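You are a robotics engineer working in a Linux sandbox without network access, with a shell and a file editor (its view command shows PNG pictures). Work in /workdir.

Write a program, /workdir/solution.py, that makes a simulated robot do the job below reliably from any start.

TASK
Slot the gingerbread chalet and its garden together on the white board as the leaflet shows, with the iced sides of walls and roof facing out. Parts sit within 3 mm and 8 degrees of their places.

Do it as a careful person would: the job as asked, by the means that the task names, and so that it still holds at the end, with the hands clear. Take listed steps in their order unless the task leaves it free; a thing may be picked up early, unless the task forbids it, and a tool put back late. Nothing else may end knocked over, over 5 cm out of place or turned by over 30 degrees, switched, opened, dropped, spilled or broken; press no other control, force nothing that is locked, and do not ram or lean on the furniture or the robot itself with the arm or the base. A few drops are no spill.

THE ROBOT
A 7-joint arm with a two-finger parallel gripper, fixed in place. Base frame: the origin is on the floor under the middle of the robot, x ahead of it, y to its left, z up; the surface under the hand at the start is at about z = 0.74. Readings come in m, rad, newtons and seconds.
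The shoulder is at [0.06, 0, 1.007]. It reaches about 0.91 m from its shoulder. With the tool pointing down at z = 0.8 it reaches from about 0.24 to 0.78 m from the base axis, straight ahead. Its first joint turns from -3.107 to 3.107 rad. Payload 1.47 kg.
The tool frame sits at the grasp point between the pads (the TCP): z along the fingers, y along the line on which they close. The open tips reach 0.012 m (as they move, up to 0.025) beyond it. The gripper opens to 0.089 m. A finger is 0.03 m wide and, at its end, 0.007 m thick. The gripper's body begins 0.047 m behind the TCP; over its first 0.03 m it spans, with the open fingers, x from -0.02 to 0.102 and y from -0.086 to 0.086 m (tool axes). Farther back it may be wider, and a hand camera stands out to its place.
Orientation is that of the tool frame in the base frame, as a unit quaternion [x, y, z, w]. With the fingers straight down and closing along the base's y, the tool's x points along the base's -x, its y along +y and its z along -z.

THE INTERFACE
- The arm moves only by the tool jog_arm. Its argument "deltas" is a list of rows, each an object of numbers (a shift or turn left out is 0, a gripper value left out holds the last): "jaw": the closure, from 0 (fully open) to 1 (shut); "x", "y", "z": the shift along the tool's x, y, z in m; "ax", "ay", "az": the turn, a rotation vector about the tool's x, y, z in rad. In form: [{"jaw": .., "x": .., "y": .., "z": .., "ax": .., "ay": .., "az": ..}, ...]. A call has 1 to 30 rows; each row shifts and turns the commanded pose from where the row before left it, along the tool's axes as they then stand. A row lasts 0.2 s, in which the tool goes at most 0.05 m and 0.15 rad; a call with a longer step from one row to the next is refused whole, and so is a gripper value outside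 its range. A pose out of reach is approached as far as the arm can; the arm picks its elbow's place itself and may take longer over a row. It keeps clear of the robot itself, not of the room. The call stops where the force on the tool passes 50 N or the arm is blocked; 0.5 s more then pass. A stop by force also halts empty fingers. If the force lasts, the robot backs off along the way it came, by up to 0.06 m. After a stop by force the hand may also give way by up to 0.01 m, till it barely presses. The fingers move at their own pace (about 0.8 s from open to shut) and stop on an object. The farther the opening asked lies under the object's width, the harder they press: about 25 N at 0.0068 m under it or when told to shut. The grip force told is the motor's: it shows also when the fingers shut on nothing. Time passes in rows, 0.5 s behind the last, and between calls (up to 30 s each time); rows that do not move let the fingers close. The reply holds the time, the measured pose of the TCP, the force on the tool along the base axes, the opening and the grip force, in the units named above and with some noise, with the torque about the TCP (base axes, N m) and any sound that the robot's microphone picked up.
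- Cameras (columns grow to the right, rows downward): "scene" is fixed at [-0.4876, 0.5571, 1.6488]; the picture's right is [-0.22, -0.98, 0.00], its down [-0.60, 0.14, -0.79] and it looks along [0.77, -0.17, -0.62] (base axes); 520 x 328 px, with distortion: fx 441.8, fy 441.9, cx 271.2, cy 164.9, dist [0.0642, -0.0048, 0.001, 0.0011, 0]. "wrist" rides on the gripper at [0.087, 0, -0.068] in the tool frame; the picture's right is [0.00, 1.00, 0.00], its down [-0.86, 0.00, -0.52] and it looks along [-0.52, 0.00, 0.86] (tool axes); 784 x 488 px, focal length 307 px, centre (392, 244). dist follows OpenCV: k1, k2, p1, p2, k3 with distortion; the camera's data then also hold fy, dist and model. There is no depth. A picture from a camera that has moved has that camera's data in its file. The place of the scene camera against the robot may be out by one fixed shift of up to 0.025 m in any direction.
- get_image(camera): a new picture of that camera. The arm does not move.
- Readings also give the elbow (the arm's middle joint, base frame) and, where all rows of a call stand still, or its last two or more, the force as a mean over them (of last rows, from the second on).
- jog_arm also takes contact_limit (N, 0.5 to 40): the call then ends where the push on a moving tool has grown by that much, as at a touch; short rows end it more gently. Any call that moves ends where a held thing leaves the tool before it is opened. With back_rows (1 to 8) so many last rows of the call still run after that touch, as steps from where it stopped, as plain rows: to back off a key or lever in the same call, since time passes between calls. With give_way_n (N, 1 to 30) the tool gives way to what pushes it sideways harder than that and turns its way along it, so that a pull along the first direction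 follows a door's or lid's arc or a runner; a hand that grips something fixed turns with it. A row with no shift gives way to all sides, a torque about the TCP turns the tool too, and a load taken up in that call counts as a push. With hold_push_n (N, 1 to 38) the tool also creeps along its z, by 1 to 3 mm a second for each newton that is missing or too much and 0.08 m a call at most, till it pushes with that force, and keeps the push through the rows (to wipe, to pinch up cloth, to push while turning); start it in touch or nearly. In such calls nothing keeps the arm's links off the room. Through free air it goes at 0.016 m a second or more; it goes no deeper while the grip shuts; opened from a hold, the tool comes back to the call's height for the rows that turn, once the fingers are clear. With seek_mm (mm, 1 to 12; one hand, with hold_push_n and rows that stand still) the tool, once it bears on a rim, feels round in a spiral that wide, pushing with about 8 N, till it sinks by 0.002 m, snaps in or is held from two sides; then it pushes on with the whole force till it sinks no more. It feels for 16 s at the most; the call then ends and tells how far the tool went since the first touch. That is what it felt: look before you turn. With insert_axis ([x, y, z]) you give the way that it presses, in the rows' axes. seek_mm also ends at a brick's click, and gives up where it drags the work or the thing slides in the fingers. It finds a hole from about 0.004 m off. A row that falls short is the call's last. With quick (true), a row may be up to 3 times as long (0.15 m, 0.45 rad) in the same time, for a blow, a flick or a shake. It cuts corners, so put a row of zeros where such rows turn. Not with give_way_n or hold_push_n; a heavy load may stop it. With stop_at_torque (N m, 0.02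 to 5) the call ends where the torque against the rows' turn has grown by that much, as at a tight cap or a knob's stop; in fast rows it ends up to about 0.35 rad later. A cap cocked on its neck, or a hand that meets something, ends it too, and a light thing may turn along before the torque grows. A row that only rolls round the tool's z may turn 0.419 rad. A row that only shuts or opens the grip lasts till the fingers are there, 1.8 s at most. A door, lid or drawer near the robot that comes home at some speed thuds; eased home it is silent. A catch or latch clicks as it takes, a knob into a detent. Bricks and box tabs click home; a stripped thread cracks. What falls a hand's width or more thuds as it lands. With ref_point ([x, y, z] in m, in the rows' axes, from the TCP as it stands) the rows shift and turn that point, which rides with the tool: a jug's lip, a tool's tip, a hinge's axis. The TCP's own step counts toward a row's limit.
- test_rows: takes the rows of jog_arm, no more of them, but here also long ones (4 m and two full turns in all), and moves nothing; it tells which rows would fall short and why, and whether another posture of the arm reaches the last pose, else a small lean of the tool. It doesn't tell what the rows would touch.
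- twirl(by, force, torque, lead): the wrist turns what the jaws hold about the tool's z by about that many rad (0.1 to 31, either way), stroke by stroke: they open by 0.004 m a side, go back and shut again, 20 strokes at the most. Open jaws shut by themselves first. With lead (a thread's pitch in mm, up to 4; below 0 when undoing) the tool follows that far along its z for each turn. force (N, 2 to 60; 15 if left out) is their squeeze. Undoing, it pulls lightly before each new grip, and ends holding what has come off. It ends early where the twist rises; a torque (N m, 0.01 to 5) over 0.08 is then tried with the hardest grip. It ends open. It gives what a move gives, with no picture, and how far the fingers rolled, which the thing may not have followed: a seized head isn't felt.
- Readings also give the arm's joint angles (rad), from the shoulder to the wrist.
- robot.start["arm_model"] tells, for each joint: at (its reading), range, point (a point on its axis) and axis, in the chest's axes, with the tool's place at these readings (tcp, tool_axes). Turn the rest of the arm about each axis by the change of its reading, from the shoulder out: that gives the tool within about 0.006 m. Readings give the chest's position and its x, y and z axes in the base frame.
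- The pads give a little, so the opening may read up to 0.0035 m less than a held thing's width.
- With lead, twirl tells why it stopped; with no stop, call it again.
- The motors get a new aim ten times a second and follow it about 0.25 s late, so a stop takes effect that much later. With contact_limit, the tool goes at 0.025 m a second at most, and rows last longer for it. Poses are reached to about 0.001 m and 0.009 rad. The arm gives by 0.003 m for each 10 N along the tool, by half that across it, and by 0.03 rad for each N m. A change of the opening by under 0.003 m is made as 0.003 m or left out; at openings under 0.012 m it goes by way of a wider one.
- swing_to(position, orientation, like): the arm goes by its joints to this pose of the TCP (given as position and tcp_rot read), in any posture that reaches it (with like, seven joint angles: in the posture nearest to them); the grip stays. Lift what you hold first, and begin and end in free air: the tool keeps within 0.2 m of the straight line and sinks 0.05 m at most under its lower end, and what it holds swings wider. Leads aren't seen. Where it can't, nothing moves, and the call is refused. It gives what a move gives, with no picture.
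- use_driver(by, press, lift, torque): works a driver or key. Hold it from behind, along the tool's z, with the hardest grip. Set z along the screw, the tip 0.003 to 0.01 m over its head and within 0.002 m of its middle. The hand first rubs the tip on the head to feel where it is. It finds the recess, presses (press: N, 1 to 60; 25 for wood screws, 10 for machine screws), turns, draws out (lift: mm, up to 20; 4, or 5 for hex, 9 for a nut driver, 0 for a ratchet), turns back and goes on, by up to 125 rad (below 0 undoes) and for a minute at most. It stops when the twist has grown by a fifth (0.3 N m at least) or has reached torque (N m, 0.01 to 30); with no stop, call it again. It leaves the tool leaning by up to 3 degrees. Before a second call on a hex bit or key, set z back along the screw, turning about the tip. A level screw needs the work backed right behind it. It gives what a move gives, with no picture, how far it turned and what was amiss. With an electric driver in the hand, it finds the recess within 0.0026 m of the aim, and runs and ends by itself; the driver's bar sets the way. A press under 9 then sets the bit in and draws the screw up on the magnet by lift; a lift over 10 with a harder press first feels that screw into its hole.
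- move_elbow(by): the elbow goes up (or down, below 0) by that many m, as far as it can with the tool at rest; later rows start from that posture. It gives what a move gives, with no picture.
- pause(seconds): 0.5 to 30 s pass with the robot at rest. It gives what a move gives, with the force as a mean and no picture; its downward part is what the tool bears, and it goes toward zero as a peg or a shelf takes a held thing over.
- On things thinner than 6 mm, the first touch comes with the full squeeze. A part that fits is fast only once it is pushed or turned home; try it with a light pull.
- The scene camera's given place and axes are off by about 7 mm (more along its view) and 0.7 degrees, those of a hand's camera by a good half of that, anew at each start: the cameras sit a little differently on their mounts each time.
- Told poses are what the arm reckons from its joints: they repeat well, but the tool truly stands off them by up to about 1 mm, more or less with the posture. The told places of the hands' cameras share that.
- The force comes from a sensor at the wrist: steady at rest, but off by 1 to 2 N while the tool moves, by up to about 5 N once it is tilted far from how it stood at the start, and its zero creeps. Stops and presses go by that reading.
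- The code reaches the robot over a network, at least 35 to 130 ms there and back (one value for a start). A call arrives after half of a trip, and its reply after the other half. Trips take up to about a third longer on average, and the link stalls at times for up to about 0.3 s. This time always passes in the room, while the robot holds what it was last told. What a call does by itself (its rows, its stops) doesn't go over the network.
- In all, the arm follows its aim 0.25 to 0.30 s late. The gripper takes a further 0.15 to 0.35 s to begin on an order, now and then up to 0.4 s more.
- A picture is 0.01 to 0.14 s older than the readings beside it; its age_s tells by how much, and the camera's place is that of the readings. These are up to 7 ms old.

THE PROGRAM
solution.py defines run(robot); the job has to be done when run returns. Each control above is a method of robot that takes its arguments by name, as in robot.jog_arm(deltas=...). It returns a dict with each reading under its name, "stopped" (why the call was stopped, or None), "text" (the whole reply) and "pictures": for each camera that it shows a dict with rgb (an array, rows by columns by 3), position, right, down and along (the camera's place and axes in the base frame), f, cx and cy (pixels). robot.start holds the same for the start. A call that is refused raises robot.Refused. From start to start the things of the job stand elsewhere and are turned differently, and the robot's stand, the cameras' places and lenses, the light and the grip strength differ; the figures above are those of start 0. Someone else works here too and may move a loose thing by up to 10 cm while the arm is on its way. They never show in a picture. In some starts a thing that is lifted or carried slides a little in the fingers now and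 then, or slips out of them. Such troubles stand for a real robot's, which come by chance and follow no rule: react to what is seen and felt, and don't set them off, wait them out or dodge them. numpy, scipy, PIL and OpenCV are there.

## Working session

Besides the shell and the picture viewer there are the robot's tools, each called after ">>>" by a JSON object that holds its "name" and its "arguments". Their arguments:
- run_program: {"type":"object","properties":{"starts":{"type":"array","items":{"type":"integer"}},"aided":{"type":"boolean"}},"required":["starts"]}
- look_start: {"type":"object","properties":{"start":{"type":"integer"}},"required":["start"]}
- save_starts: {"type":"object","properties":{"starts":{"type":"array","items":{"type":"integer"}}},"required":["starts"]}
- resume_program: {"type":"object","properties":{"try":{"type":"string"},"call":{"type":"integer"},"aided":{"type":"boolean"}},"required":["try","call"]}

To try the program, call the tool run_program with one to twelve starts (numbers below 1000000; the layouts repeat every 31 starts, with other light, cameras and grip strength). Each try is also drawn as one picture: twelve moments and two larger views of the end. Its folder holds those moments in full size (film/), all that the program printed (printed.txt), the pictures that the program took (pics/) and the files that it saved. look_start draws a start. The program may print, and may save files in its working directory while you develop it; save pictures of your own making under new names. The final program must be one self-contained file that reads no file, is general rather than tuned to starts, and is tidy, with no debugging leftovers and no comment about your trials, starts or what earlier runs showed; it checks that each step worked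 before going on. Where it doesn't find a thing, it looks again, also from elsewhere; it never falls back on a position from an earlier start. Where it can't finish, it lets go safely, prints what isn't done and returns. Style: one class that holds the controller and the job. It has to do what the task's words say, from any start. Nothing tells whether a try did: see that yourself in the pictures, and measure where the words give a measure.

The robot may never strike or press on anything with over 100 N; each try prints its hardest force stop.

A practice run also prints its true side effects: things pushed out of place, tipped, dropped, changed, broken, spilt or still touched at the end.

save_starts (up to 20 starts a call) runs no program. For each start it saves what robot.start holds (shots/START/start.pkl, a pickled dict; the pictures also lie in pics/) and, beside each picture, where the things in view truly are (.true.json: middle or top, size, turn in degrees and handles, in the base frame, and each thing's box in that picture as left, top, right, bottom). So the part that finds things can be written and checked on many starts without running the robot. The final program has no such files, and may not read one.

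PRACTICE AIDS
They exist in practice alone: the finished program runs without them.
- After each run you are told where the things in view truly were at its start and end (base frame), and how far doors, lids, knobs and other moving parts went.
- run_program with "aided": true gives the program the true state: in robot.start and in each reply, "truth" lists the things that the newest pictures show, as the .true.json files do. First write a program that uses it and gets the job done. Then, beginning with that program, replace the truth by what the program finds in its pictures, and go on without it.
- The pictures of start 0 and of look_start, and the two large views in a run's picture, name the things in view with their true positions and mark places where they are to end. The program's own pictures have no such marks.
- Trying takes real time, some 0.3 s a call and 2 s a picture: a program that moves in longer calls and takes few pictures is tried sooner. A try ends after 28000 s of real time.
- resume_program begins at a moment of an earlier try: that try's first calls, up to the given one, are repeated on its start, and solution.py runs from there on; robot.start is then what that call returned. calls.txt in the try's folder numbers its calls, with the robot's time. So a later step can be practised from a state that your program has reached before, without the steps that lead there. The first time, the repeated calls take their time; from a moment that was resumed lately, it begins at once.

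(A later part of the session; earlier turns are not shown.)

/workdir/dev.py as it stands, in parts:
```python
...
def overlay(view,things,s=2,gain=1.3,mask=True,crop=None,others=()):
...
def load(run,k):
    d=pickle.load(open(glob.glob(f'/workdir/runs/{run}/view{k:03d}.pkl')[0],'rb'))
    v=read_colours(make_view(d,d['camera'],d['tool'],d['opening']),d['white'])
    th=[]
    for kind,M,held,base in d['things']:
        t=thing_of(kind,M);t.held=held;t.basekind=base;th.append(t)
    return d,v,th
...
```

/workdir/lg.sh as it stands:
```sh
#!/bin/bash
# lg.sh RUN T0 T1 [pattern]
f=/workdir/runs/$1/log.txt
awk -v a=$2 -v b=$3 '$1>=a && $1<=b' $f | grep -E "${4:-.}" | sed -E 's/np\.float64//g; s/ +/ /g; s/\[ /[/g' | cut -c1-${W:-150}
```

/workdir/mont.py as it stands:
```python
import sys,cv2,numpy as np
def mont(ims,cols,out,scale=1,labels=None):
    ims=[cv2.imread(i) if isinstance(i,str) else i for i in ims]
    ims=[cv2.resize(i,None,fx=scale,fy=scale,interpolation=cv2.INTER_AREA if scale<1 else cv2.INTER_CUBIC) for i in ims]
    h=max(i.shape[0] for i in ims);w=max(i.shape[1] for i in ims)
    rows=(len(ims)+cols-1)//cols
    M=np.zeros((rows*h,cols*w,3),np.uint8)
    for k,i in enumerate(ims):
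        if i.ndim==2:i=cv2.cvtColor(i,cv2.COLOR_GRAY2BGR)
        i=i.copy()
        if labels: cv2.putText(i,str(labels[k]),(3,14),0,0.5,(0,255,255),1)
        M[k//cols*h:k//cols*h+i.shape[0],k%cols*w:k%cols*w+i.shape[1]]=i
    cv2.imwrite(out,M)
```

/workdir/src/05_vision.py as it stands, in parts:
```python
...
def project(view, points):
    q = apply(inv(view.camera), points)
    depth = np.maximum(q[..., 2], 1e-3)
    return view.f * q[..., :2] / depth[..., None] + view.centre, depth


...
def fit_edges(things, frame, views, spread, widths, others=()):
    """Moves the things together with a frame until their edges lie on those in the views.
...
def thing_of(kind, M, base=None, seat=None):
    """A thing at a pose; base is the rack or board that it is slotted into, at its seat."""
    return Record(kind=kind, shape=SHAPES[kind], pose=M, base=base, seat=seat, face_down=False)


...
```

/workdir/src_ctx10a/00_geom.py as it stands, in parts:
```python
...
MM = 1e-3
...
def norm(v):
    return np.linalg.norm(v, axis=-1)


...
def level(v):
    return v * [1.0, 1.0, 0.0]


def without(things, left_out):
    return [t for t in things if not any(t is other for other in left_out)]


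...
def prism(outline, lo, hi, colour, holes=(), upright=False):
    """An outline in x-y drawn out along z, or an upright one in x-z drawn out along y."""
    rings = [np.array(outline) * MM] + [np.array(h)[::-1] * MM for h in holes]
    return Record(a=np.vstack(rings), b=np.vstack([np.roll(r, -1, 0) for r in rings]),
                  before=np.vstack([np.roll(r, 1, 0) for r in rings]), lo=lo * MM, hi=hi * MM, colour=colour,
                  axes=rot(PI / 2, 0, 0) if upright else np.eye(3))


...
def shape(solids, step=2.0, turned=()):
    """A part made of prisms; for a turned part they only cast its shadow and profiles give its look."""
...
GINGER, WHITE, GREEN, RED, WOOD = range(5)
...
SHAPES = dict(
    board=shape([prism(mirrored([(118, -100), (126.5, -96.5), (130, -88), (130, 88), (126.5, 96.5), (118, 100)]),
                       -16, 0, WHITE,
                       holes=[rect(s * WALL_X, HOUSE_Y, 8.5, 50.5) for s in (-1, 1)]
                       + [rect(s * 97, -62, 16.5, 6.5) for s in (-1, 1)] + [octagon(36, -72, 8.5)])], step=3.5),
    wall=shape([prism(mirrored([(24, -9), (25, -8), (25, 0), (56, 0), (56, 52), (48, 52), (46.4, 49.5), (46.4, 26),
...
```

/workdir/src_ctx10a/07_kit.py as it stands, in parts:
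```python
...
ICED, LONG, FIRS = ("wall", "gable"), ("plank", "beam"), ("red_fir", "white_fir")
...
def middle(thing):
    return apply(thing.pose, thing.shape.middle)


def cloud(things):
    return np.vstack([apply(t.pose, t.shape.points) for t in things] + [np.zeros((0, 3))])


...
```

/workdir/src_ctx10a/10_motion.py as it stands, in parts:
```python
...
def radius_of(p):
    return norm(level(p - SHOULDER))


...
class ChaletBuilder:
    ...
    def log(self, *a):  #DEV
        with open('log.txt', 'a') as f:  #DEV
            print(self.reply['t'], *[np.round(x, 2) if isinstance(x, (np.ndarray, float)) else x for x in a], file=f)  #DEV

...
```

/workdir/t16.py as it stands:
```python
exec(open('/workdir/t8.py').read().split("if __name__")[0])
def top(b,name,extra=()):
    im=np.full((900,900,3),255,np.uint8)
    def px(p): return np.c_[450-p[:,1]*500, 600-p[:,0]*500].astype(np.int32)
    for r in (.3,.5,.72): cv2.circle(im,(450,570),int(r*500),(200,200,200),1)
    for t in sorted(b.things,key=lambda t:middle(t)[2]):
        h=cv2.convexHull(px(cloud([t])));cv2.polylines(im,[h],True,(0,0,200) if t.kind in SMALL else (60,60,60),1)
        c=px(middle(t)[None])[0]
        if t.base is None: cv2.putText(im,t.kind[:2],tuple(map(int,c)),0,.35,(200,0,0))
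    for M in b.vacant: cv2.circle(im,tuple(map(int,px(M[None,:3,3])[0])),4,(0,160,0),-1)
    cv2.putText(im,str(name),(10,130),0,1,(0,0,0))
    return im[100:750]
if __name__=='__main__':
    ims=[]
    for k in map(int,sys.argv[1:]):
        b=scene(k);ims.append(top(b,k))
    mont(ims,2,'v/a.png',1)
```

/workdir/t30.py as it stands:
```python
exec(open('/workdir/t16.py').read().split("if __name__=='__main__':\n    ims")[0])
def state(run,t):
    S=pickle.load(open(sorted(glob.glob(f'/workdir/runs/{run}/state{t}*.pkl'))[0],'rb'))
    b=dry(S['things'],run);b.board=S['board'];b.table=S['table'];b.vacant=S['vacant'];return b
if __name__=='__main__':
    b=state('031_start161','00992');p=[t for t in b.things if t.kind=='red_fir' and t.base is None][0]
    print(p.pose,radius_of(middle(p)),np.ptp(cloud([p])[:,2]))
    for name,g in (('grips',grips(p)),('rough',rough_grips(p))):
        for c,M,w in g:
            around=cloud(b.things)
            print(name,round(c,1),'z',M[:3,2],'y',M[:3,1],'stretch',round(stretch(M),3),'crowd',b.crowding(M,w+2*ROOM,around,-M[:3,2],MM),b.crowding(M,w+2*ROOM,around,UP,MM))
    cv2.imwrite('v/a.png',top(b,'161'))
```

View /workdir/v/a.png

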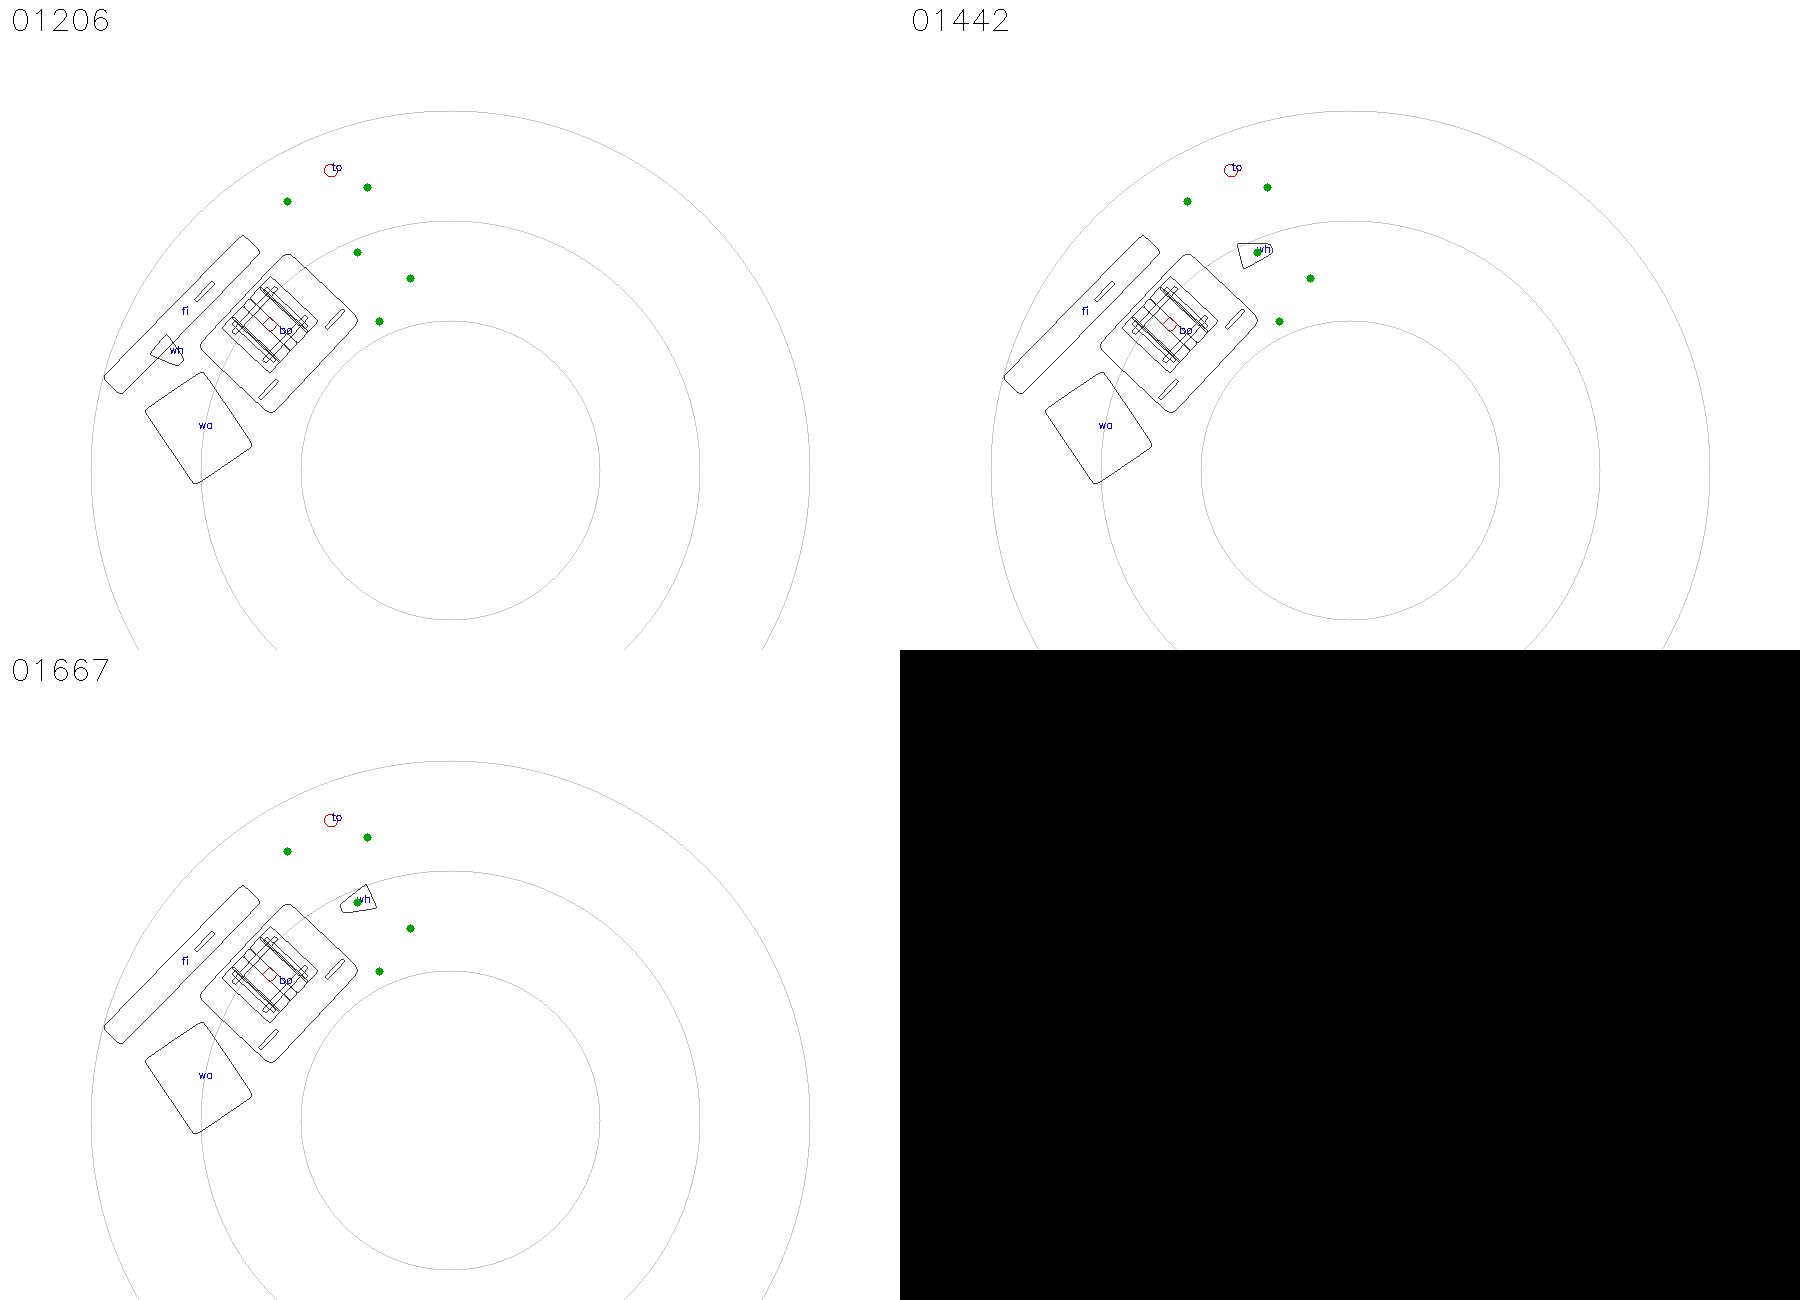

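```bash
cd /workdir; W=120 ./lg.sh 038_start206 1200 3300 'clasp' | awk '{printf "%s:%s/%s  ", $1,$3,$4} END{print ""}' | fold -w 200; W=170 ./lg.sh 038_start206 1206 1310 | grep -v creep | head -40
```

```text
1248.0:51.7/0.1  1250.4:48.1/0.6  1253.5:55.6/1.2  1255.7:46.8/0.2  1258.0:44.5/19.6  1260.2:45.5/0.0  1262.5:44.8/0.0  1264.7:43.6/0.1  1267.1:42.8/0.1  1269.5:41.6/0.1  1271.7:40.9/0.0  1274.1:39.6/
0.1  1276.5:38.9/0.1  1278.9:37.6/0.1  1282.1:36.7/0.1  1284.5:35.6/0.1  1286.9:34.7/0.0  1289.3:33.7/0.1  1291.9:32.8/0.1  1294.3:31.7/0.1  1296.7:30.8/0.1  1299.1:29.5/0.0  1301.3:28.8/0.2  1303.7:2
7.5/0.1  1365.0:49.1/0.0  1367.4:48.1/0.0  1369.8:47.2/0.1  1372.2:46.1/0.0  1375.6:45.2/0.8  1378.2:45.5/0.8  1380.5:44.8/1.1  1382.8:44.5/1.5  1384.8:44.5/2.1  1482.4:63.2/2.6  1586.0:49.7/1.0  1588
.5:48.8/0.2  1590.7:47.5/0.4  1593.0:46.8/0.1  1595.4:46.1/0.3  1597.8:45.5/1.1  1600.2:45.2/1.7  1603.1:44.8/2.0  1707.4:63.2/1.3  1709.8:63.2/2.5  1812.8:60.5/17.8  1815.0:62.5/0.1  1817.4:62.5/1.4 
 1819.8:62.5/0.8  1821.8:61.9/1.3  1824.2:61.9/1.7  1826.4:61.6/2.0  1925.6:63.2/1.3  1927.8:63.5/1.2  1930.2:62.8/1.6  1932.6:62.5/1.8  1935.0:62.5/3.0  2030.5:62.8/0.1  2032.9:62.5/1.2  2035.3:61.9/
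1.6  2037.7:61.9/2.4  2139.4:62.8/0.2  2141.8:62.5/1.4  2144.2:61.9/2.3  2235.6:62.8/1.4  2238.0:63.2/1.4  2240.4:62.8/1.2  2242.8:62.5/2.1  2332.0:62.8/0.7  2334.4:62.8/0.0  2337.0:62.5/2.1  2434.1:6
2.8/0.8  2436.7:63.2/1.8  2439.1:62.8/0.7  2441.5:62.5/1.8  2444.1:62.5/3.0  2537.1:62.5/0.1  2539.5:62.5/2.4  2642.0:62.5/0.6  2644.6:62.5/2.5  2731.2:62.8/0.0  2733.6:62.5/1.6  2736.6:62.5/1.8  2739
.0:62.5/2.5  2834.4:63.2/0.8  2836.8:62.5/0.6  2839.2:62.5/2.4  2933.7:62.8/1.4  2936.1:63.2/1.0  2938.5:62.8/1.5  2940.9:62.5/0.9  2943.3:62.5/2.1  3046.7:62.8/0.9  3049.1:63.2/1.4  3051.5:62.5/1.1  
3054.1:62.5/2.1  3147.6:63.2/0.6  3150.0:62.5/3.1  
1206.5 view 115
1206.5 face down False 5.482686
1206.5 confirm white_fir 1.42 [0.29 0.56 0.76] [0.04 0.87 -0.49] err [0.2 -0.4 -0.2] tilt 120 yaw -40.0 None
1206.5 TURNOVER None
1206.5 STOPOVER ((9.570754350320094), 0.0, (0.05000000000000007), array([0., 0., 1.]), array([0.49144262, 0.21239152, 0.77462585]))
1233.7 view 116
1233.7 track white_fir [-0.21 -0.03 -0.04 0.49 -0.26 -2.48] 201 0.99 True
1233.7 pick err [-0. -0.5 -0.2] tilt 120 yaw -40.0
1238.9 view 117
1238.9 track white_fir [0.09 -0.02 0.52 0.85 -0.27 -1.62] 198 0.99 True
1238.9 pick err [0.1 -0.5 0.3] tilt 120 yaw -40.0
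1248.0 clasp 51.7 0.1 [0.79 0.73 0.42]
1250.4 clasp 48.1 0.6 [0.74 0.66 0.06]
1253.5 clasp 55.6 1.2 [0.72 0.63 0.26]
1255.7 clasp 46.8 0.2 [0.77 0.7 0.19]
1258.0 clasp 44.5 19.6 [0.68 0.7 0.26]
1260.2 clasp 45.5 0.0 [0.79 0.77 0.16]
1262.5 clasp 44.8 0.0 [0.75 0.75 0.19]
1264.7 clasp 43.6 0.1 [0.74 0.65 0.15]
1267.1 clasp 42.8 0.1 [0.76 0.64 0.12]
1269.5 clasp 41.6 0.1 [0.76 0.64 0.12]
1271.7 clasp 40.9 0.0 [0.83 0.68 0.12]
1274.1 clasp 39.6 0.1 [0.88 0.62 0.17]
1276.5 clasp 38.9 0.1 [0.89 0.61 0.14]
1278.9 clasp 37.6 0.1 [0.89 0.59 0.12]
1282.1 clasp 36.7 0.1 [0.89 0.68 0.16]
1284.5 clasp 35.6 0.1 [0.89 0.7 0.17]
1286.9 clasp 34.7 0.0 [0.89 0.72 0.2 ]
1289.3 clasp 33.7 0.1 [0.89 0.76 0.21]
1291.9 clasp 32.8 0.1 [0.92 0.78 0.21]
1294.3 clasp 31.7 0.1 [0.93 0.74 0.23]
1296.7 clasp 30.8 0.1 [0.94 0.76 0.21]
1299.1 clasp 29.5 0.0 [0.94 0.73 0.19]
1301.3 clasp 28.8 0.2 [0.91 0.77 0.21]
1303.7 clasp 27.5 0.1 [0.91 0.77 0.15]
1304.9 TROUBLE the white_fir is not where it was
```

```bash
cd /workdir; for r in runs/03[0-8]_start*; do [ -f $r/log.txt ] && grep -H "confirm .*_fir" $r/log.txt | awk '$4>1' | grep "tilt 9[0-9]\|tilt 8[0-9]" | grep " 0.7[45]\] " | sed 's/runs.//; s/log.txt://' | cut -c1-140 | head -3; done
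```

```text
032_start161/1071.3   confirm red_fir 1.38 [0.42 0.23 0.74] [-0.  1.  0.] err [ 0.3 -0.   0.4] tilt 90 yaw -145.0 None
032_start161/1137.9   confirm red_fir 1.37 [0.42 0.24 0.74] [-0.  1. -0.] err [0.2 0.5 0.4] tilt 90 yaw -144.0 None
035_start10/256.3   confirm red_fir 1.21 [0.42 0.04 0.74] [-0.  1.  0.] err [-0.  -0.7 -0.1] tilt 90 yaw -2.0 None
035_start10/713.8   confirm red_fir 1.3 [0.41 0.65 0.74] [-0.  1. -0.] err [-0.9 -0.7 -0.3] tilt 90 yaw -34.0 None
035_start10/783.6   confirm red_fir 1.14 [0.41 0.64 0.74] [-0.05  1.   -0.  ] err [-1.4 -1.  -0.1] tilt 90 yaw -32.0 None
035_start11/259.6   confirm red_fir 1.4 [0.66 0.09 0.75] [ 0.04  1.   -0.06] err [ 1.1 -0.5 -0.4] tilt 94 yaw -8.0 None
035_start11/350.8   confirm red_fir 1.39 [0.65 0.08 0.75] [-0.  1.  0.] err [ 1.  -0.8  0.3] tilt 90 yaw -6.0 None
035_start2/251.8   confirm red_fir 1.44 [0.49 0.07 0.74] [-0.  1. -0.] err [ 0.2  0.1 -0.2] tilt 90 yaw -179.0 None
035_start2/367.3   confirm red_fir 1.43 [ 0.64 -0.01  0.74] [ 0.  1. -0.] err [ 0.  -0.2 -0.2] tilt 90 yaw 1.0 None
035_start2/620.9   confirm red_fir 1.42 [0.43 0.44 0.74] [0. 1. 0.] err [ 0.4 -0.3 -0.4] tilt 90 yaw 19.0 None
035_start5/248.8   confirm red_fir 1.45 [0.56 0.33 0.74] [0. 1. 0.] err [-0.5 -0.  -0.8] tilt 90 yaw 20.0 None
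035_start5/354.7   confirm red_fir 1.45 [0.56 0.33 0.74] [0. 1. 0.] err [-1.   0.4 -0.4] tilt 90 yaw 20.0 None
035_start5/427.0   confirm red_fir 1.45 [0.56 0.33 0.74] [ 0.  1. -0.] err [-1.2  0.2 -0.6] tilt 90 yaw 20.0 None
038_start206/1442.4   confirm white_fir 1.34 [0.5  0.19 0.74] [0.09 1.   0.  ] err [-0.7  0.6  0.3] tilt 90 yaw 15.0 None
038_start206/1543.1   confirm white_fir 1.3 [0.49 0.19 0.74] [ 0.09  1.   -0.01] err [-0.8  0.4  0.5] tilt 90 yaw 22.0 None
038_start206/1667.4   confirm white_fir 1.35 [0.49 0.19 0.74] [-0.08  1.    0.  ] err [-0.1 -0.2  0.2] tilt 90 yaw -157.0 None
```

```bash
cd /workdir; cat e17.py exp.sh; cat t8.py; grep -c "" runs/036_start2*/printed.txt; cat runs/036_start2*/printed.txt | sort | uniq -c | sort -rn
```

```text
class Tester(ChaletBuilder):
    """Firs only: opens the fingers near the rack, to practise the recovery."""

    def carry(self, plan):
        if not hasattr(self, 'done_drops'):
            self.done_drops = []
            self.rng = np.random.default_rng(int(self.board.pose[0, 3] * 1e6))
            self.vacant = [self.board.pose @ pose([x, 0.05, 0]) for x in (-0.09, 0.09)]
            points, ground = cloud(self.things), self.outline_with([])
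            for r, az in itertools.product(np.arange(0.36, 0.68, 0.02), np.arange(-0.1, 1.3, 0.04)):
                p = polar(az, r, self.table)
                if beyond(ground, p) < 0 and norm(level(points - p)).min() > 0.05 and all(norm(M[:3, 3] - p) > 0.1 for M in self.vacant):
                    self.vacant.append(pose(p))
            self.log('SPOTS', len(self.vacant))
        kind = plan.take.part.kind
        key = (kind, sum(t.kind == kind and t.base is self.board for t in self.things))
        self.to_drop = plan.base is self.board and key not in self.done_drops and key
        return super().carry(plan)

    def travel(self, goal, roughly=False):
        if self.held is not None and getattr(self, 'to_drop', None):
            self.done_drops.append(self.to_drop)
            self.to_drop = None
            self.move(within_reach(shifted(self.aim, UP * 0.06)))
            self.move(within_reach(shifted(self.aim, np.r_[self.rng.uniform(-0.03, 0.03, 2), 0])))
            self.move(within_reach(self.aim @ pose(R=rot(self.rng.choice([-0.3, 0.3]), 0, 0))))
            width = self.opening
            self.set_jaw(width + 0.006)
            self.set_jaw(width - 0.002)
            self.log('DROP', self.held.kind, self.tool[:3, 3])
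            raise Trouble('test drop')
        return super().travel(goal, roughly)

    def sweep(self):
        self.sweeps = getattr(self, 'sweeps', 0) + bool(self.missing)
        if self.sweeps < 9:
            super().sweep()

    def finish(self):
        return True


def run(robot):
    STEPS[:] = STEPS[6:8]
    Tester(robot).build()
#!/bin/bash
cd /workdir; cat src/*.py $1 > solution.py; python3 -c "import ast;ast.parse(open('solution.py').read())"
# offline planner test on the true layouts
exec(open('/workdir/dev.py').read())
import json
def flatten(p,M):
    R=M[:3,:3]
    if p.kind not in FIRS or R[2,2]>.9: return M
    for _ in range(5): R=rot(np.sign(R[2,1])*np.cross(R[:,1],UP))@R
    return shifted(resting(p.kind,R).pose,np.r_[apply(M,p.shape.middle)[:2],.74])
class Dry(ChaletBuilder):
    def log(self,*a): pass
    def checkpoint(self): pass
    def sweep(self): pass
    def note_take(self,t):
        M=t.part.pose@inv(t.grip)
        if t.part.kind in LONG and not self.fallen(t.part): self.vacant.append(t.part.pose)
        return (f'/p{np.degrees(np.arccos(-M[2,2])):.0f}' if M[2,2]>-.999 else '')+('/slant' if t.axis[2]<.95 else '')
    def carry(self,p):
        part=p.take.part
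        self.line+=('PARK:' if p.base is not self.board else '')+f'{part.kind[:2]} {p.cost:.1f}'+self.note_take(p.take)+' ' if p.cost>3.6 or p.base is not self.board or part.kind in SMALL else self.note_take(p.take)+'.'
        part.base,part.seat=p.base,p.seat@p.turn;part.pose=p.base.pose@part.seat
    def drag(self,part):
        shift=self.plan_drag(part)
        if shift is None: return False
        M=self.fingering(part,shift)
        self.line+=f'DRAG:{part.kind[:2]} {norm(shift)*1000:.0f}/l{np.degrees(np.arccos(-M[2,2])):.0f} ';part.pose=shifted(part.pose,shift);return True
    def turn_over(self,part):
        p=self.plan_turnover(part) if part.face_down else None
        if p: self.line+=f'TURN {p[0].cost:.1f}+{p[0].crowding:.1f} z{p[1][2,3]:.2f} ';part.pose=p[1];part.face_down=False
        return p is not None
    def pick(self,t): self.lasttake=t;self.moving=t.part;self.line+=f'STOP:{t.part.kind[:2]} {t.cost:.1f}+{t.crowding:.1f}/w{t.width*1000:.0f}'+self.note_take(t)+' '
    def set_down(self,M):
        self.line+=f"laid{np.degrees(np.arccos(min(1,M[2,2]))):.0f} hand{np.degrees(np.arccos(-(M@inv(self.lasttake.grip))[2,2])):.0f} ";self.moving.pose=flatten(self.moving,M);self.moving.base=None
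    def relocate(self,p): pass
    def recover(self,t): raise RuntimeError(t)
def dry(th,name):
    b=Dry.__new__(Dry);b.things=th;b.board=th[0];b.table=.74;b.held=None;b.missing=[];b.vacant=[];b.robot=Record(Refused=KeyError);b.line=f'{name}: ';return b
def scene(k):
    t=json.load(open(glob.glob(f'/workdir/shots/{k}/pics/*scene.true.json')[0]))['things']
    th=[]
    for x in with_racks(true_things(t)):
        y=thing_of(x.kind,x.pose);y.tilt=getattr(x,'tilt',0)
        if y.tilt>45:
            lay=layouts([y])[1][0];y.pose=pose(np.r_[x.centre[:2],.74],rot(0,0,np.radians({3:-37,4:-33,7:127,22:12,25:-47,8:152,9:-42}[k%31])))@lay.pose
        th.append(y)
    for y in th:
        if y.kind in ICED or y.kind.endswith('_fir'):
            y.base=th[-2] if y.kind in ICED else th[-1];y.seat=inv(y.base.pose)@y.pose
    return dry(th,k)
def play(b):
    t0=time.time()
    try:
        r=b.assemble();b.line+='' if r else 'FAIL'
    except RuntimeError as e: b.line+='FAIL '+str(e)
    print(b.line,f'[{time.time()-t0:.0f}s]',flush=True)
if __name__=='__main__':
  for k in map(int,sys.argv[1:]): play(scene(k))
runs/036_start200/printed.txt:2
runs/036_start201/printed.txt:3
runs/036_start202/printed.txt:1
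runs/036_start203/printed.txt:5
runs/036_start204/printed.txt:2
runs/036_start205/printed.txt:2
runs/036_start206/printed.txt:2
runs/036_start207/printed.txt:3
runs/036_start208/printed.txt:3
runs/036_start209/printed.txt:2
runs/036_start210/printed.txt:2
runs/036_start211/printed.txt:10
     11 done
      7 something is in the way
      5 the plank slipped out of the fingers
      4 the red_fir slipped out of the fingers
      3 the chimney is not where it was
      1 the white_fir slipped out of the fingers
      1 the white_fir does not go in
      1 the plank is not where it was
      1 the plank does not go in
      1 the chimney slipped out of the fingers
      1 the beam slipped out of the fingers
      1 not done: white-dotted fir halves, toadstool
```

```bash
cd /workdir; cat > t49.py <<'E'
from dev import *
import re
L=[l for l in open('runs/038_start206/log.txt') if l.split()[1]=='view' and 1420<float(l.split()[0])<1482]
ims=[]
for l in L:
    k=int(l.split()[2]);d,v,th=load('038_start206',k)
    t=[x for x in th if x.kind=='white_fir' and not x.basekind]
    if not t:
        d2,v2,th2=load('038_start206',int(L[-1].split()[2]));t=[x for x in th2 if x.kind=='white_fir' and not x.basekind]
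    s=int(round(norm(middle(t[0])-v.camera[:3,3])*20))
    im=overlay(v,[],s,1.6,mask=False);c=project(v,middle(t[0]))[0]*s
    ims.append(cv2.getRectSubPix(im,(520,480),tuple(map(float,np.round(c)))))
mont(ims,3,'v/a.png',1)
E
python3 t49.py
```

```text
(no output)
```

View /workdir/v/a.png

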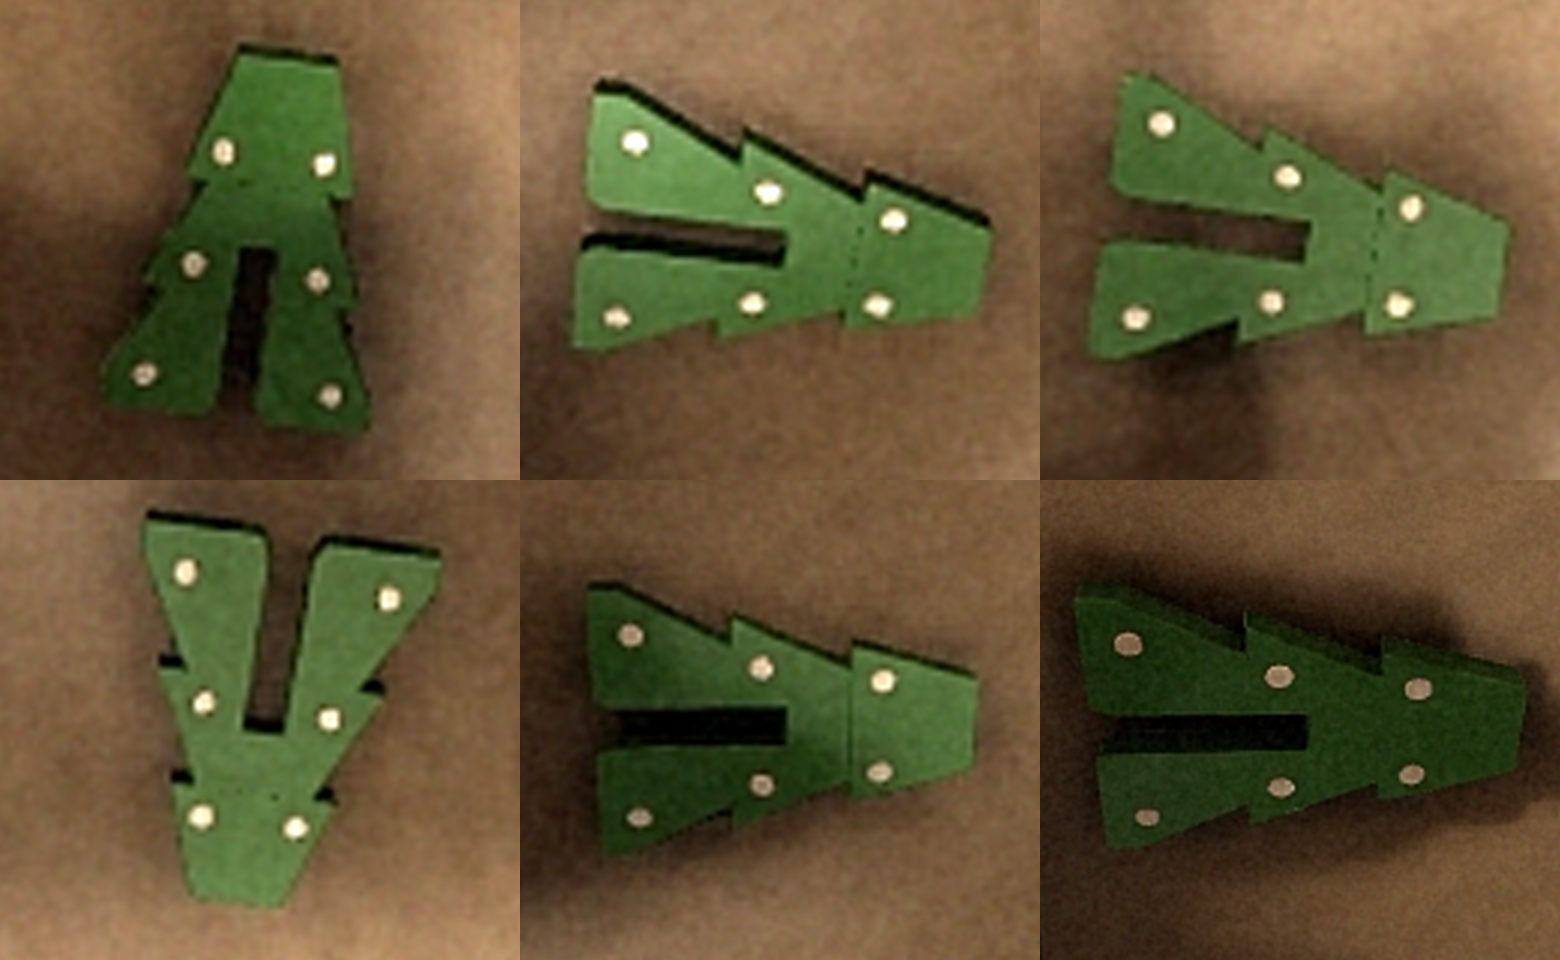

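```bash
cd /workdir; cat > t50.py <<'E'
from dev import *
def scaled(kind,sx,sz=1):
    s=SHAPES[kind].solids[0];ring=s.a/MM*[sx,sz]
    return shape([prism([tuple(p) for p in ring],-3,3,GREEN,upright=True)],step=1.5)
V={float(l.split()[0]):int(l.split()[2]) for l in open('runs/038_start206/log.txt') if l.split()[1]=='view'}
for t0,t1 in ((1230,1240),(1350,1364),(1460,1482),(1690,1707),(1900,1925),(3100,3147)):
    ks=[k for t,k in V.items() if t0<t<t1][-2:]
    D=[load('038_start206',k) for k in ks];th=D[-1][2]
    f=[x for x in th if x.kind=='white_fir' and not x.basekind][0];oth=without(th,[f]);r=[]
    for sx in (1.0,.96,.92,.88,.84):
        g=thing_of('white_fir',f.pose);old=SHAPES['white_fir'];SHAPES['white_fir']=g.shape=scaled('white_fir',sx)
        fit=fit_edges([g],g.pose,[d[1] for d in D],[2*MM]*3+[.05]*3,[2*MM,MM,.6*MM],oth);SHAPES['white_fir']=old
        r.append(f'{sx}:{fit.support:.2f}/{fit.swell*1000:.2f}/{fit.frame[2,0]:.2f}')
    print(t0,ks,*r)
E
python3 t50.py; for r in 032_start161 035_start10 035_start11 035_start2 035_start5 034_start2 034_start5 034_start10 034_start11 033_start0 033_start2 033_start5 033_start10 033_start11; do echo -n "$r: "; grep " clasp " runs/$r/log.txt | awk '$3>25{printf "%s/%s ",$3,$4} END{print ""}'; done
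```

```text
1230 [116, 117] 1.0:0.99/-0.16/0.04 0.96:0.98/0.05/0.04 0.92:0.79/0.15/0.04 0.88:0.63/-0.33/0.04 0.84:0.62/-0.60/0.04
1350 [122, 123] 1.0:0.83/-0.65/0.11 0.96:0.94/-0.37/0.10 0.92:0.97/-0.11/0.09 0.88:0.91/0.16/0.09 0.84:0.72/0.33/0.09
1460 [128, 129] 1.0:0.87/-0.55/0.09 0.96:0.91/-0.38/0.05 0.92:0.95/-0.22/0.00 0.88:0.95/-0.03/-0.05 0.84:0.90/0.19/-0.12
1690 [140, 141] 1.0:0.88/-0.48/-0.10 0.96:0.93/-0.35/-0.06 0.92:0.96/-0.19/-0.01 0.88:0.96/-0.01/0.05 0.84:0.90/0.15/0.12
1900 [152, 153] 1.0:0.83/-0.61/-0.08 0.96:0.89/-0.51/-0.03 0.92:0.94/-0.35/0.02 0.88:0.90/-0.10/0.06 0.84:0.89/0.13/0.11
3100 [224, 225] 1.0:0.84/-0.64/-0.08 0.96:0.89/-0.57/-0.03 0.92:0.92/-0.41/0.01 0.88:0.88/-0.19/0.05 0.84:0.84/0.01/0.10
032_start161: 49.2/2.1 38.4/0.7 38.0/0.7 37.6/0.4 35.6/2.8 38.0/1.1 37.6/0.2 36.8/0.1 36.0/0.3 35.2/0.4 32.4/1.6 33.2/0.1 32.0/0.0 31.2/0.3 30.4/0.2 29.6/0.1 28.8/0.7 29.2/2.8 25.2/3.4 
035_start10: 38.7/3.5 39.0/3.3 50.9/0.1 49.3/4.2 46.7/20.6 49.3/1.1 49.6/1.0 49.3/0.6 48.6/3.5 72.3/2.3 37.8/1.4 37.8/0.0 36.8/0.7 35.8/0.2 35.2/0.3 34.9/0.8 34.9/0.8 33.9/0.2 33.3/2.3 38.7/2.4 
035_start11: 49.3/1.5 50.3/1.0 49.0/1.1 48.3/0.8 47.9/1.9 47.9/2.6 37.1/16.7 38.4/0.8 38.4/0.6 36.7/16.1 37.1/0.5 36.0/1.9 36.0/0.1 35.4/0.4 33.3/3.1 38.1/0.9 38.4/0.4 37.7/2.9 39.1/3.1 
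035_start2: 39.2/2.5 49.1/0.3 48.9/2.0 38.8/2.1 39.2/2.7 38.8/0.1 36.4/0.9 36.8/0.6 36.0/0.6 34.0/1.9 35.1/1.3 34.9/1.0 34.9/0.7 34.0/1.0 33.6/1.4 33.2/3.3 
035_start5: 49.3/2.4 38.7/4.5 38.7/5.9 38.1/14.6 38.7/2.1 38.7/2.2 
034_start2: 
034_start5: 49.3/2.6 47.1/0.0 38.4/4.6 
034_start10: 
034_start11: 49.3/2.4 72.1/2.1 39.4/6.2 
033_start0: 49.1/1.5 47.3/18.2 48.9/0.6 48.3/1.3 48.1/1.5 46.7/0.1 45.9/0.2 44.8/0.1 44.0/0.0 42.9/0.0 41.6/0.0 40.8/0.1 39.7/0.1 38.9/0.1 37.5/0.0 36.7/0.0 35.6/0.1 34.8/0.1 33.5/0.0 32.7/0.1 31.6/0.0 30.8/0.0 29.7/0.0 28.9/0.2 49.1/0.7 49.1/0.5 48.3/2.1 75.3/1.8 72.9/1.0 72.1/2.8 48.9/1.1 49.1/0.7 48.9/1.2 48.3/0.7 48.3/2.2 71.6/1.4 72.4/1.8 71.6/1.3 71.6/1.6 71.3/2.2 38.3/2.4 72.4/0.3 71.3/2.2 38.3/2.3 72.1/1.0 72.4/0.7 72.1/0.9 71.6/1.4 71.3/1.5 71.3/2.1 38.3/2.2 48.9/1.2 48.9/0.4 49.7/0.1 47.5/2.1 38.1/1.6 38.1/1.2 38.1/1.6 37.5/1.6 37.5/2.4 
033_start2: 
033_start5: 
033_start10: 
033_start11: 
```

```bash
cd /workdir; ls runs/035_start10 | grep -v "view\|state"; for r in 035_start2 035_start5; do grep -h "STOPOVER None\|confirm\|DROP" runs/$r/log.txt | tail -5 | cut -c1-150; ls runs/$r/state* | tail -2; done; cat t36.py
```

```text
calls.txt
film
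film.png
log.txt
pics
printed.txt
solution.py
1163.8 STOPOVER None
1202.8   confirm white_fir 1.31 [0.55 0.41 0.76] [-0.01  0.91  0.42] err [ 0.1 -0.5 -0.3] tilt 65 yaw -51.0 None
1202.8 STOPOVER None
1241.2   confirm white_fir 1.31 [0.55 0.41 0.76] [-0.    0.91  0.42] err [ 0.1 -0.6  0.2] tilt 65 yaw -51.0 None
1241.2 STOPOVER None
runs/035_start2/state01202.8.pkl
runs/035_start2/state01241.2.pkl
816.4 STOPOVER None
858.5   confirm red_fir 1.41 [0.21 0.59 0.76] [0.18 0.9  0.4 ] err [-1.  -0.8  0.6] tilt 66 yaw -83.0 None
858.5 STOPOVER None
900.2   confirm red_fir 1.4 [0.21 0.59 0.76] [0.19 0.89 0.41] err [-1.  -0.9  0.4] tilt 66 yaw -83.0 None
900.2 STOPOVER None
runs/035_start5/state00858.5.pkl
runs/035_start5/state00900.2.pkl
exec(open('/workdir/t30.py').read().split("if __name__=='__main__':\n    b=state")[0])
def go(b,f):
    try:
        for _ in range(6):
            if f.base is not b.board: b.advance(f.kind)
    except Trouble as e: b.line+='FAIL'
    print(b.line)
for run,t in (('034_start5','00445'),('034_start10','00149'),('031_start161','00992')):
    b=state(run,t);go(b,[t for t in b.things if t.kind=='red_fir' and t.base is None][0])
ks=[int(l.split()[2]) for l in open('runs/034_start2/log.txt') if l.split()[1]=='view' and 244<float(l.split()[0])<261.5]
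L=[load('034_start2',k) for k in ks];V=[l[1] for l in L];th=L[0][2];t0=time.time()
s,T_=detect_loose('red_fir',V,np.array([.46,.50,.74]),.15,th,[]);p=T_[0];print(s,middle(p),np.degrees(np.arccos(p.pose[2,2])),[t['centre'] for t in L[0][0]['truth'] if 'red-dot' in t['name']],time.time()-t0)
b=state('034_start2','00261');f=[t for t in b.things if t.kind=='red_fir' and t.base is None][0];f.pose=p.pose;go(b,f)
```

```bash
cd /workdir; cat > t51.py <<'E'
exec(open('/workdir/t30.py').read().split("if __name__=='__main__':\n    b=state")[0])
ims=[]
for run,t in (('035_start2','01241'),('035_start5','00900')):
    b=state(run,t);f=[t for t in b.things if t.kind in FIRS and t.base is None][0]
    print(run,radius_of(middle(f)),np.ptp(cloud([f])[:,2]))
    im=np.full((500,500,3),255,np.uint8)
    for t_ in b.things:
        P=cloud([t_])-middle(f)
        for p in P[norm(level(P))<.16]: cv2.circle(im,(int(250-p[1]*1500),int(250-p[0]*1500)),1,(0,int(np.clip((p[2]+.015)*8000,0,255)),220) if t_ is f else (90,90,90),-1)
    ims.append(im)
    ks=[int(l.split()[2]) for l in open(f'runs/{run}/log.txt') if l.split()[1]=='view' and float(t)-20<float(l.split()[0])<float(t)+1][-4:]
    for k in ks[1:3]:
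        d,v,th=load(run,k);im=overlay(v,[],3,1.4,mask=False);c=project(v,middle(f))[0]*3
        ims.append(cv2.getRectSubPix(im,(500,500),tuple(map(float,np.round(c)))))
mont(ims,3,'v/a.png',1)
E
python3 t51.py
```

```text
035_start2 0.6322043019102156 0.03218570489059891
035_start5 0.6064851986183439 0.037780177478101584
```

View /workdir/v/a.png

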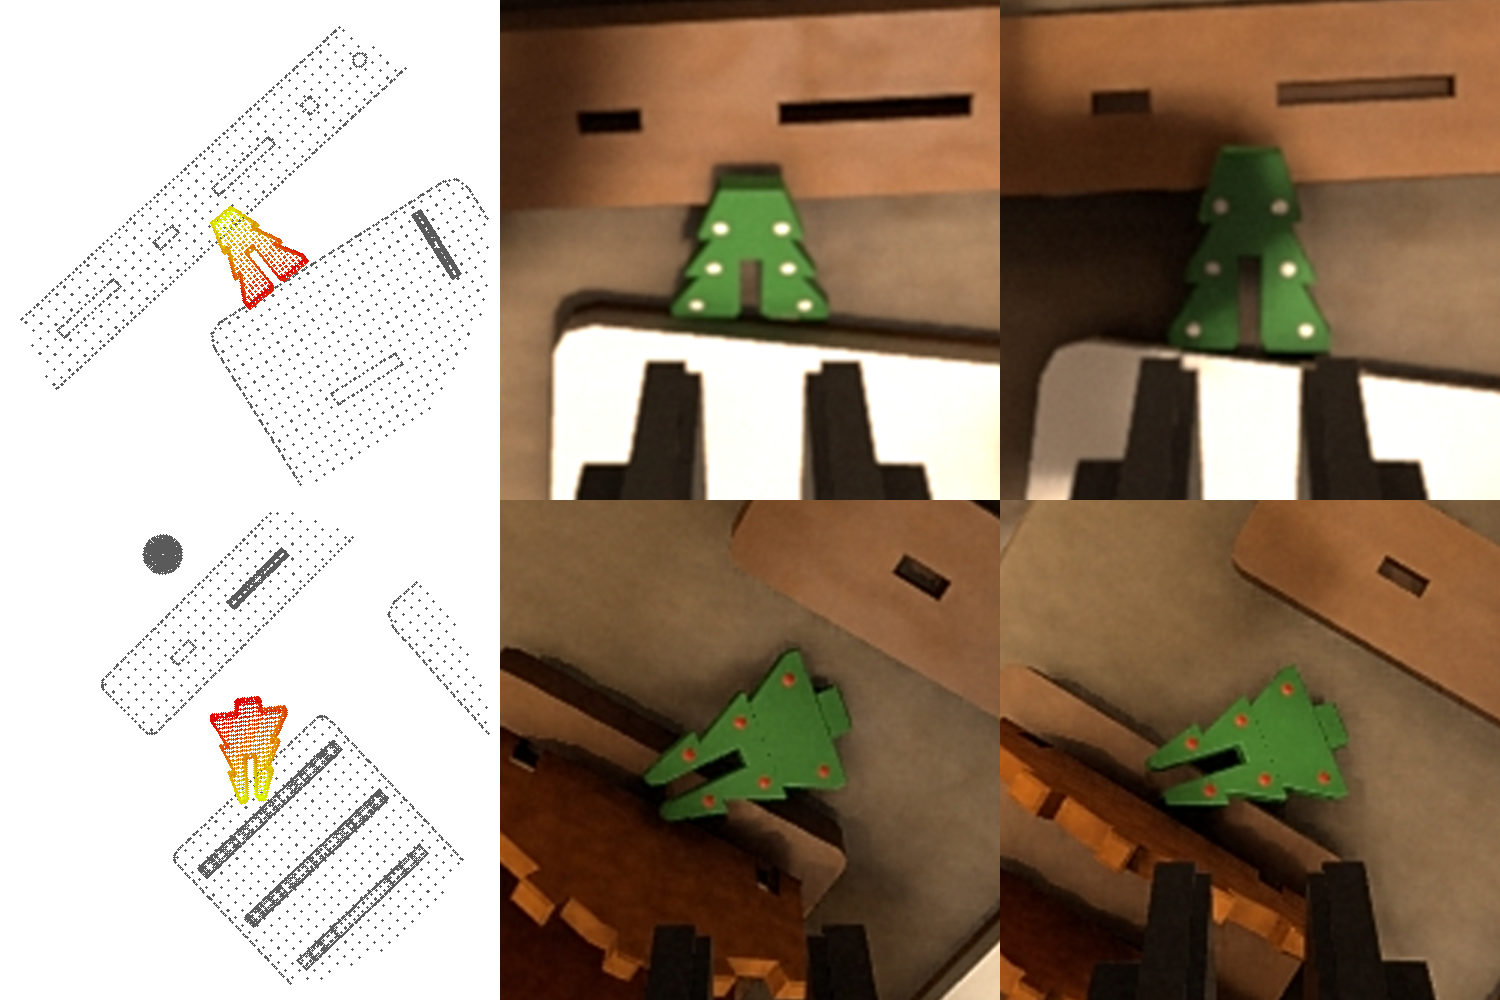

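```bash
cd /workdir; W=190 ./lg.sh 038_start211 1081 1133 | grep -v "track\|anchor" | cut -c1-190; cat > t52.py <<'E'
from dev import *
V={float(l.split()[0]):int(l.split()[2]) for l in open('runs/038_start211/log.txt') if l.split()[1]=='view'}
ks=[k for t,k in V.items() if 1100<t<1133]
ims=[]
for k in ks:
    d,v,th=load('038_start211',k);c=[t for t in th if t.kind=='chimney']
    print(k,[ (t['centre'],t['tilt']) for t in d['truth'] if 'chimney' in t['name']],middle(c[0]))
    ims.append(overlay(v,c,3,1.4,False,(500,450)))
mont(ims,4,'v/a.png',1,labels=ks)
E
python3 t52.py
```

```text
1081.1 view 89
1081.1 face down False 2.7672281
1081.1 confirm chimney 1.04 [0.14 0.6 0.77] [0. -0. 1.] err [-0.4 -0.2 0.1] tilt 0 yaw 137.0 wall_rack
1081.1 PLAN chimney 0.0 0.0 [-0. 0. 0.04 3.14 -0. -0. ] board
1100.1 view 90
1100.1 pick err [0.2 -0.7 -0.1] tilt 0 yaw 137.0
1103.7 view 91
1103.7 pick err [0.1 -0.8 -0.8] tilt 0 yaw 137.0
1106.9 creep 2.82 [-0.11 -0.6 0. ] [0. 0. 0.] 0.0 m
1108.8 creep 1.72 [-0.31 -0.5 0. ] [0.13 0.21 0.25] 0.1 m
1109.5 creep 0.52 [-0.11 0.2 0. ] [-0.04 0.02 0.21] 0.1 
1110.3 creep -0.18 [-0.01 0.2 0. ] [-0.13 0.11 -0.13] 0.1 
1111.5 clasp 20.3 3.3 [0.11 -0.1 -0.39]
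1117.2 view 92
1117.2 grip [-2.00e-02 -1.80e-01 -0.00e+00 5.90e-01 6.92e+01 -7.90e-01] 77 0.8 0.73 -0.31
1117.2 slid? [2.35 0.38 -1.97 -0.7 117.45 0.34] 0.83 0.85 -0.16 False
1117.2 held err [-0.4 -0.4 -0.2] tilt 1 yaw -130.0 board err [0.4 -0.4 0.3] tilt 0 yaw 140.0 to go [1.02 0.51 34.28 -2.96 -76.29 -0.85]
1119.1 view 93
1119.1 grip [-2.000e-02 -5.000e-02 -1.000e-02 3.500e-01 1.334e+01 -8.000e-02] 77 0.8 0.84 -0.31
1119.1 held err [0.1 -0.1 -0.9] tilt 4 yaw -130.0 board err [0.6 -0.6 0.4] tilt 0 yaw 140.0 to go [0.27 -0.07 27.31 2.44 -12.49 7.37]
1121.6 creep 14.77 [0.33 0.04 0. ] [0. 0. 0.] 3.2 m
1122.4 creep 13.86 [-0.57 0.43 -0. ] [-0.05 0.13 0.05] 2.8 
1123.2 creep 12.57 [-0.57 0.13 -0. ] [-0.14 -0.3 -0.06] 2.8 
1125.1 creep 11.67 [0.53 0.02 0. ] [0.12 -0.13 0.27] 2.7 m
1125.8 creep 11.67 [0.63 0.02 0. ] [0.16 -0.01 0.2 ] 3.0 
1126.6 creep 10.76 [-0.66 0.51 -0. ] [-0.17 0.19 0.16] 3.0 
1128.4 creep 9.57 [0.14 -0.2 0. ] [-0.38 -0.03 2.17] 3.3 m
1128.4 view 94
1128.4 grip [-0.04 0.25 -0.52 -1.6 -3.33 0.26] 67 0.67 0.69 -0.24
1128.4 slid? [-7.48 0.2 6.15 -0.58 -37.04 0.65] 0.86 0.98 0.22 True
1128.4 held err [5.6 -5.5 -7.3] tilt 6 yaw -131.0 board err [0.8 -0.5 -0.4] tilt 0 yaw 140.0 to go [-8.28 -0.36 2.16 -0.95 44.41 -2.35]
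1128.4 DOWN chimney [0. 0.] 2.16 short 0.0
1132.2 view 95
1132.2 misfit chimney [0.39 0.14 10.63 3.16 -13.65 1.75] 134 [0.07, 0.32, 0.34, 0.41] err [126.2 -85.9 111.4] tilt 86 yaw -122.0
90 [([0.142, 0.597, 0.772], 0)] [0.14 0.6  0.77]
91 [([0.142, 0.597, 0.772], 0)] [0.14 0.6  0.77]
92 [([0.272, 0.364, 0.896], 1)] [0.27 0.36 0.9 ]
93 [([0.272, 0.364, 0.89], 4)] [0.27 0.36 0.89]
94 [([0.273, 0.364, 0.871], 6)] [0.27 0.36 0.87]
95 [([0.146, 0.449, 0.75], 86)] [0.27 0.36 0.86]
```

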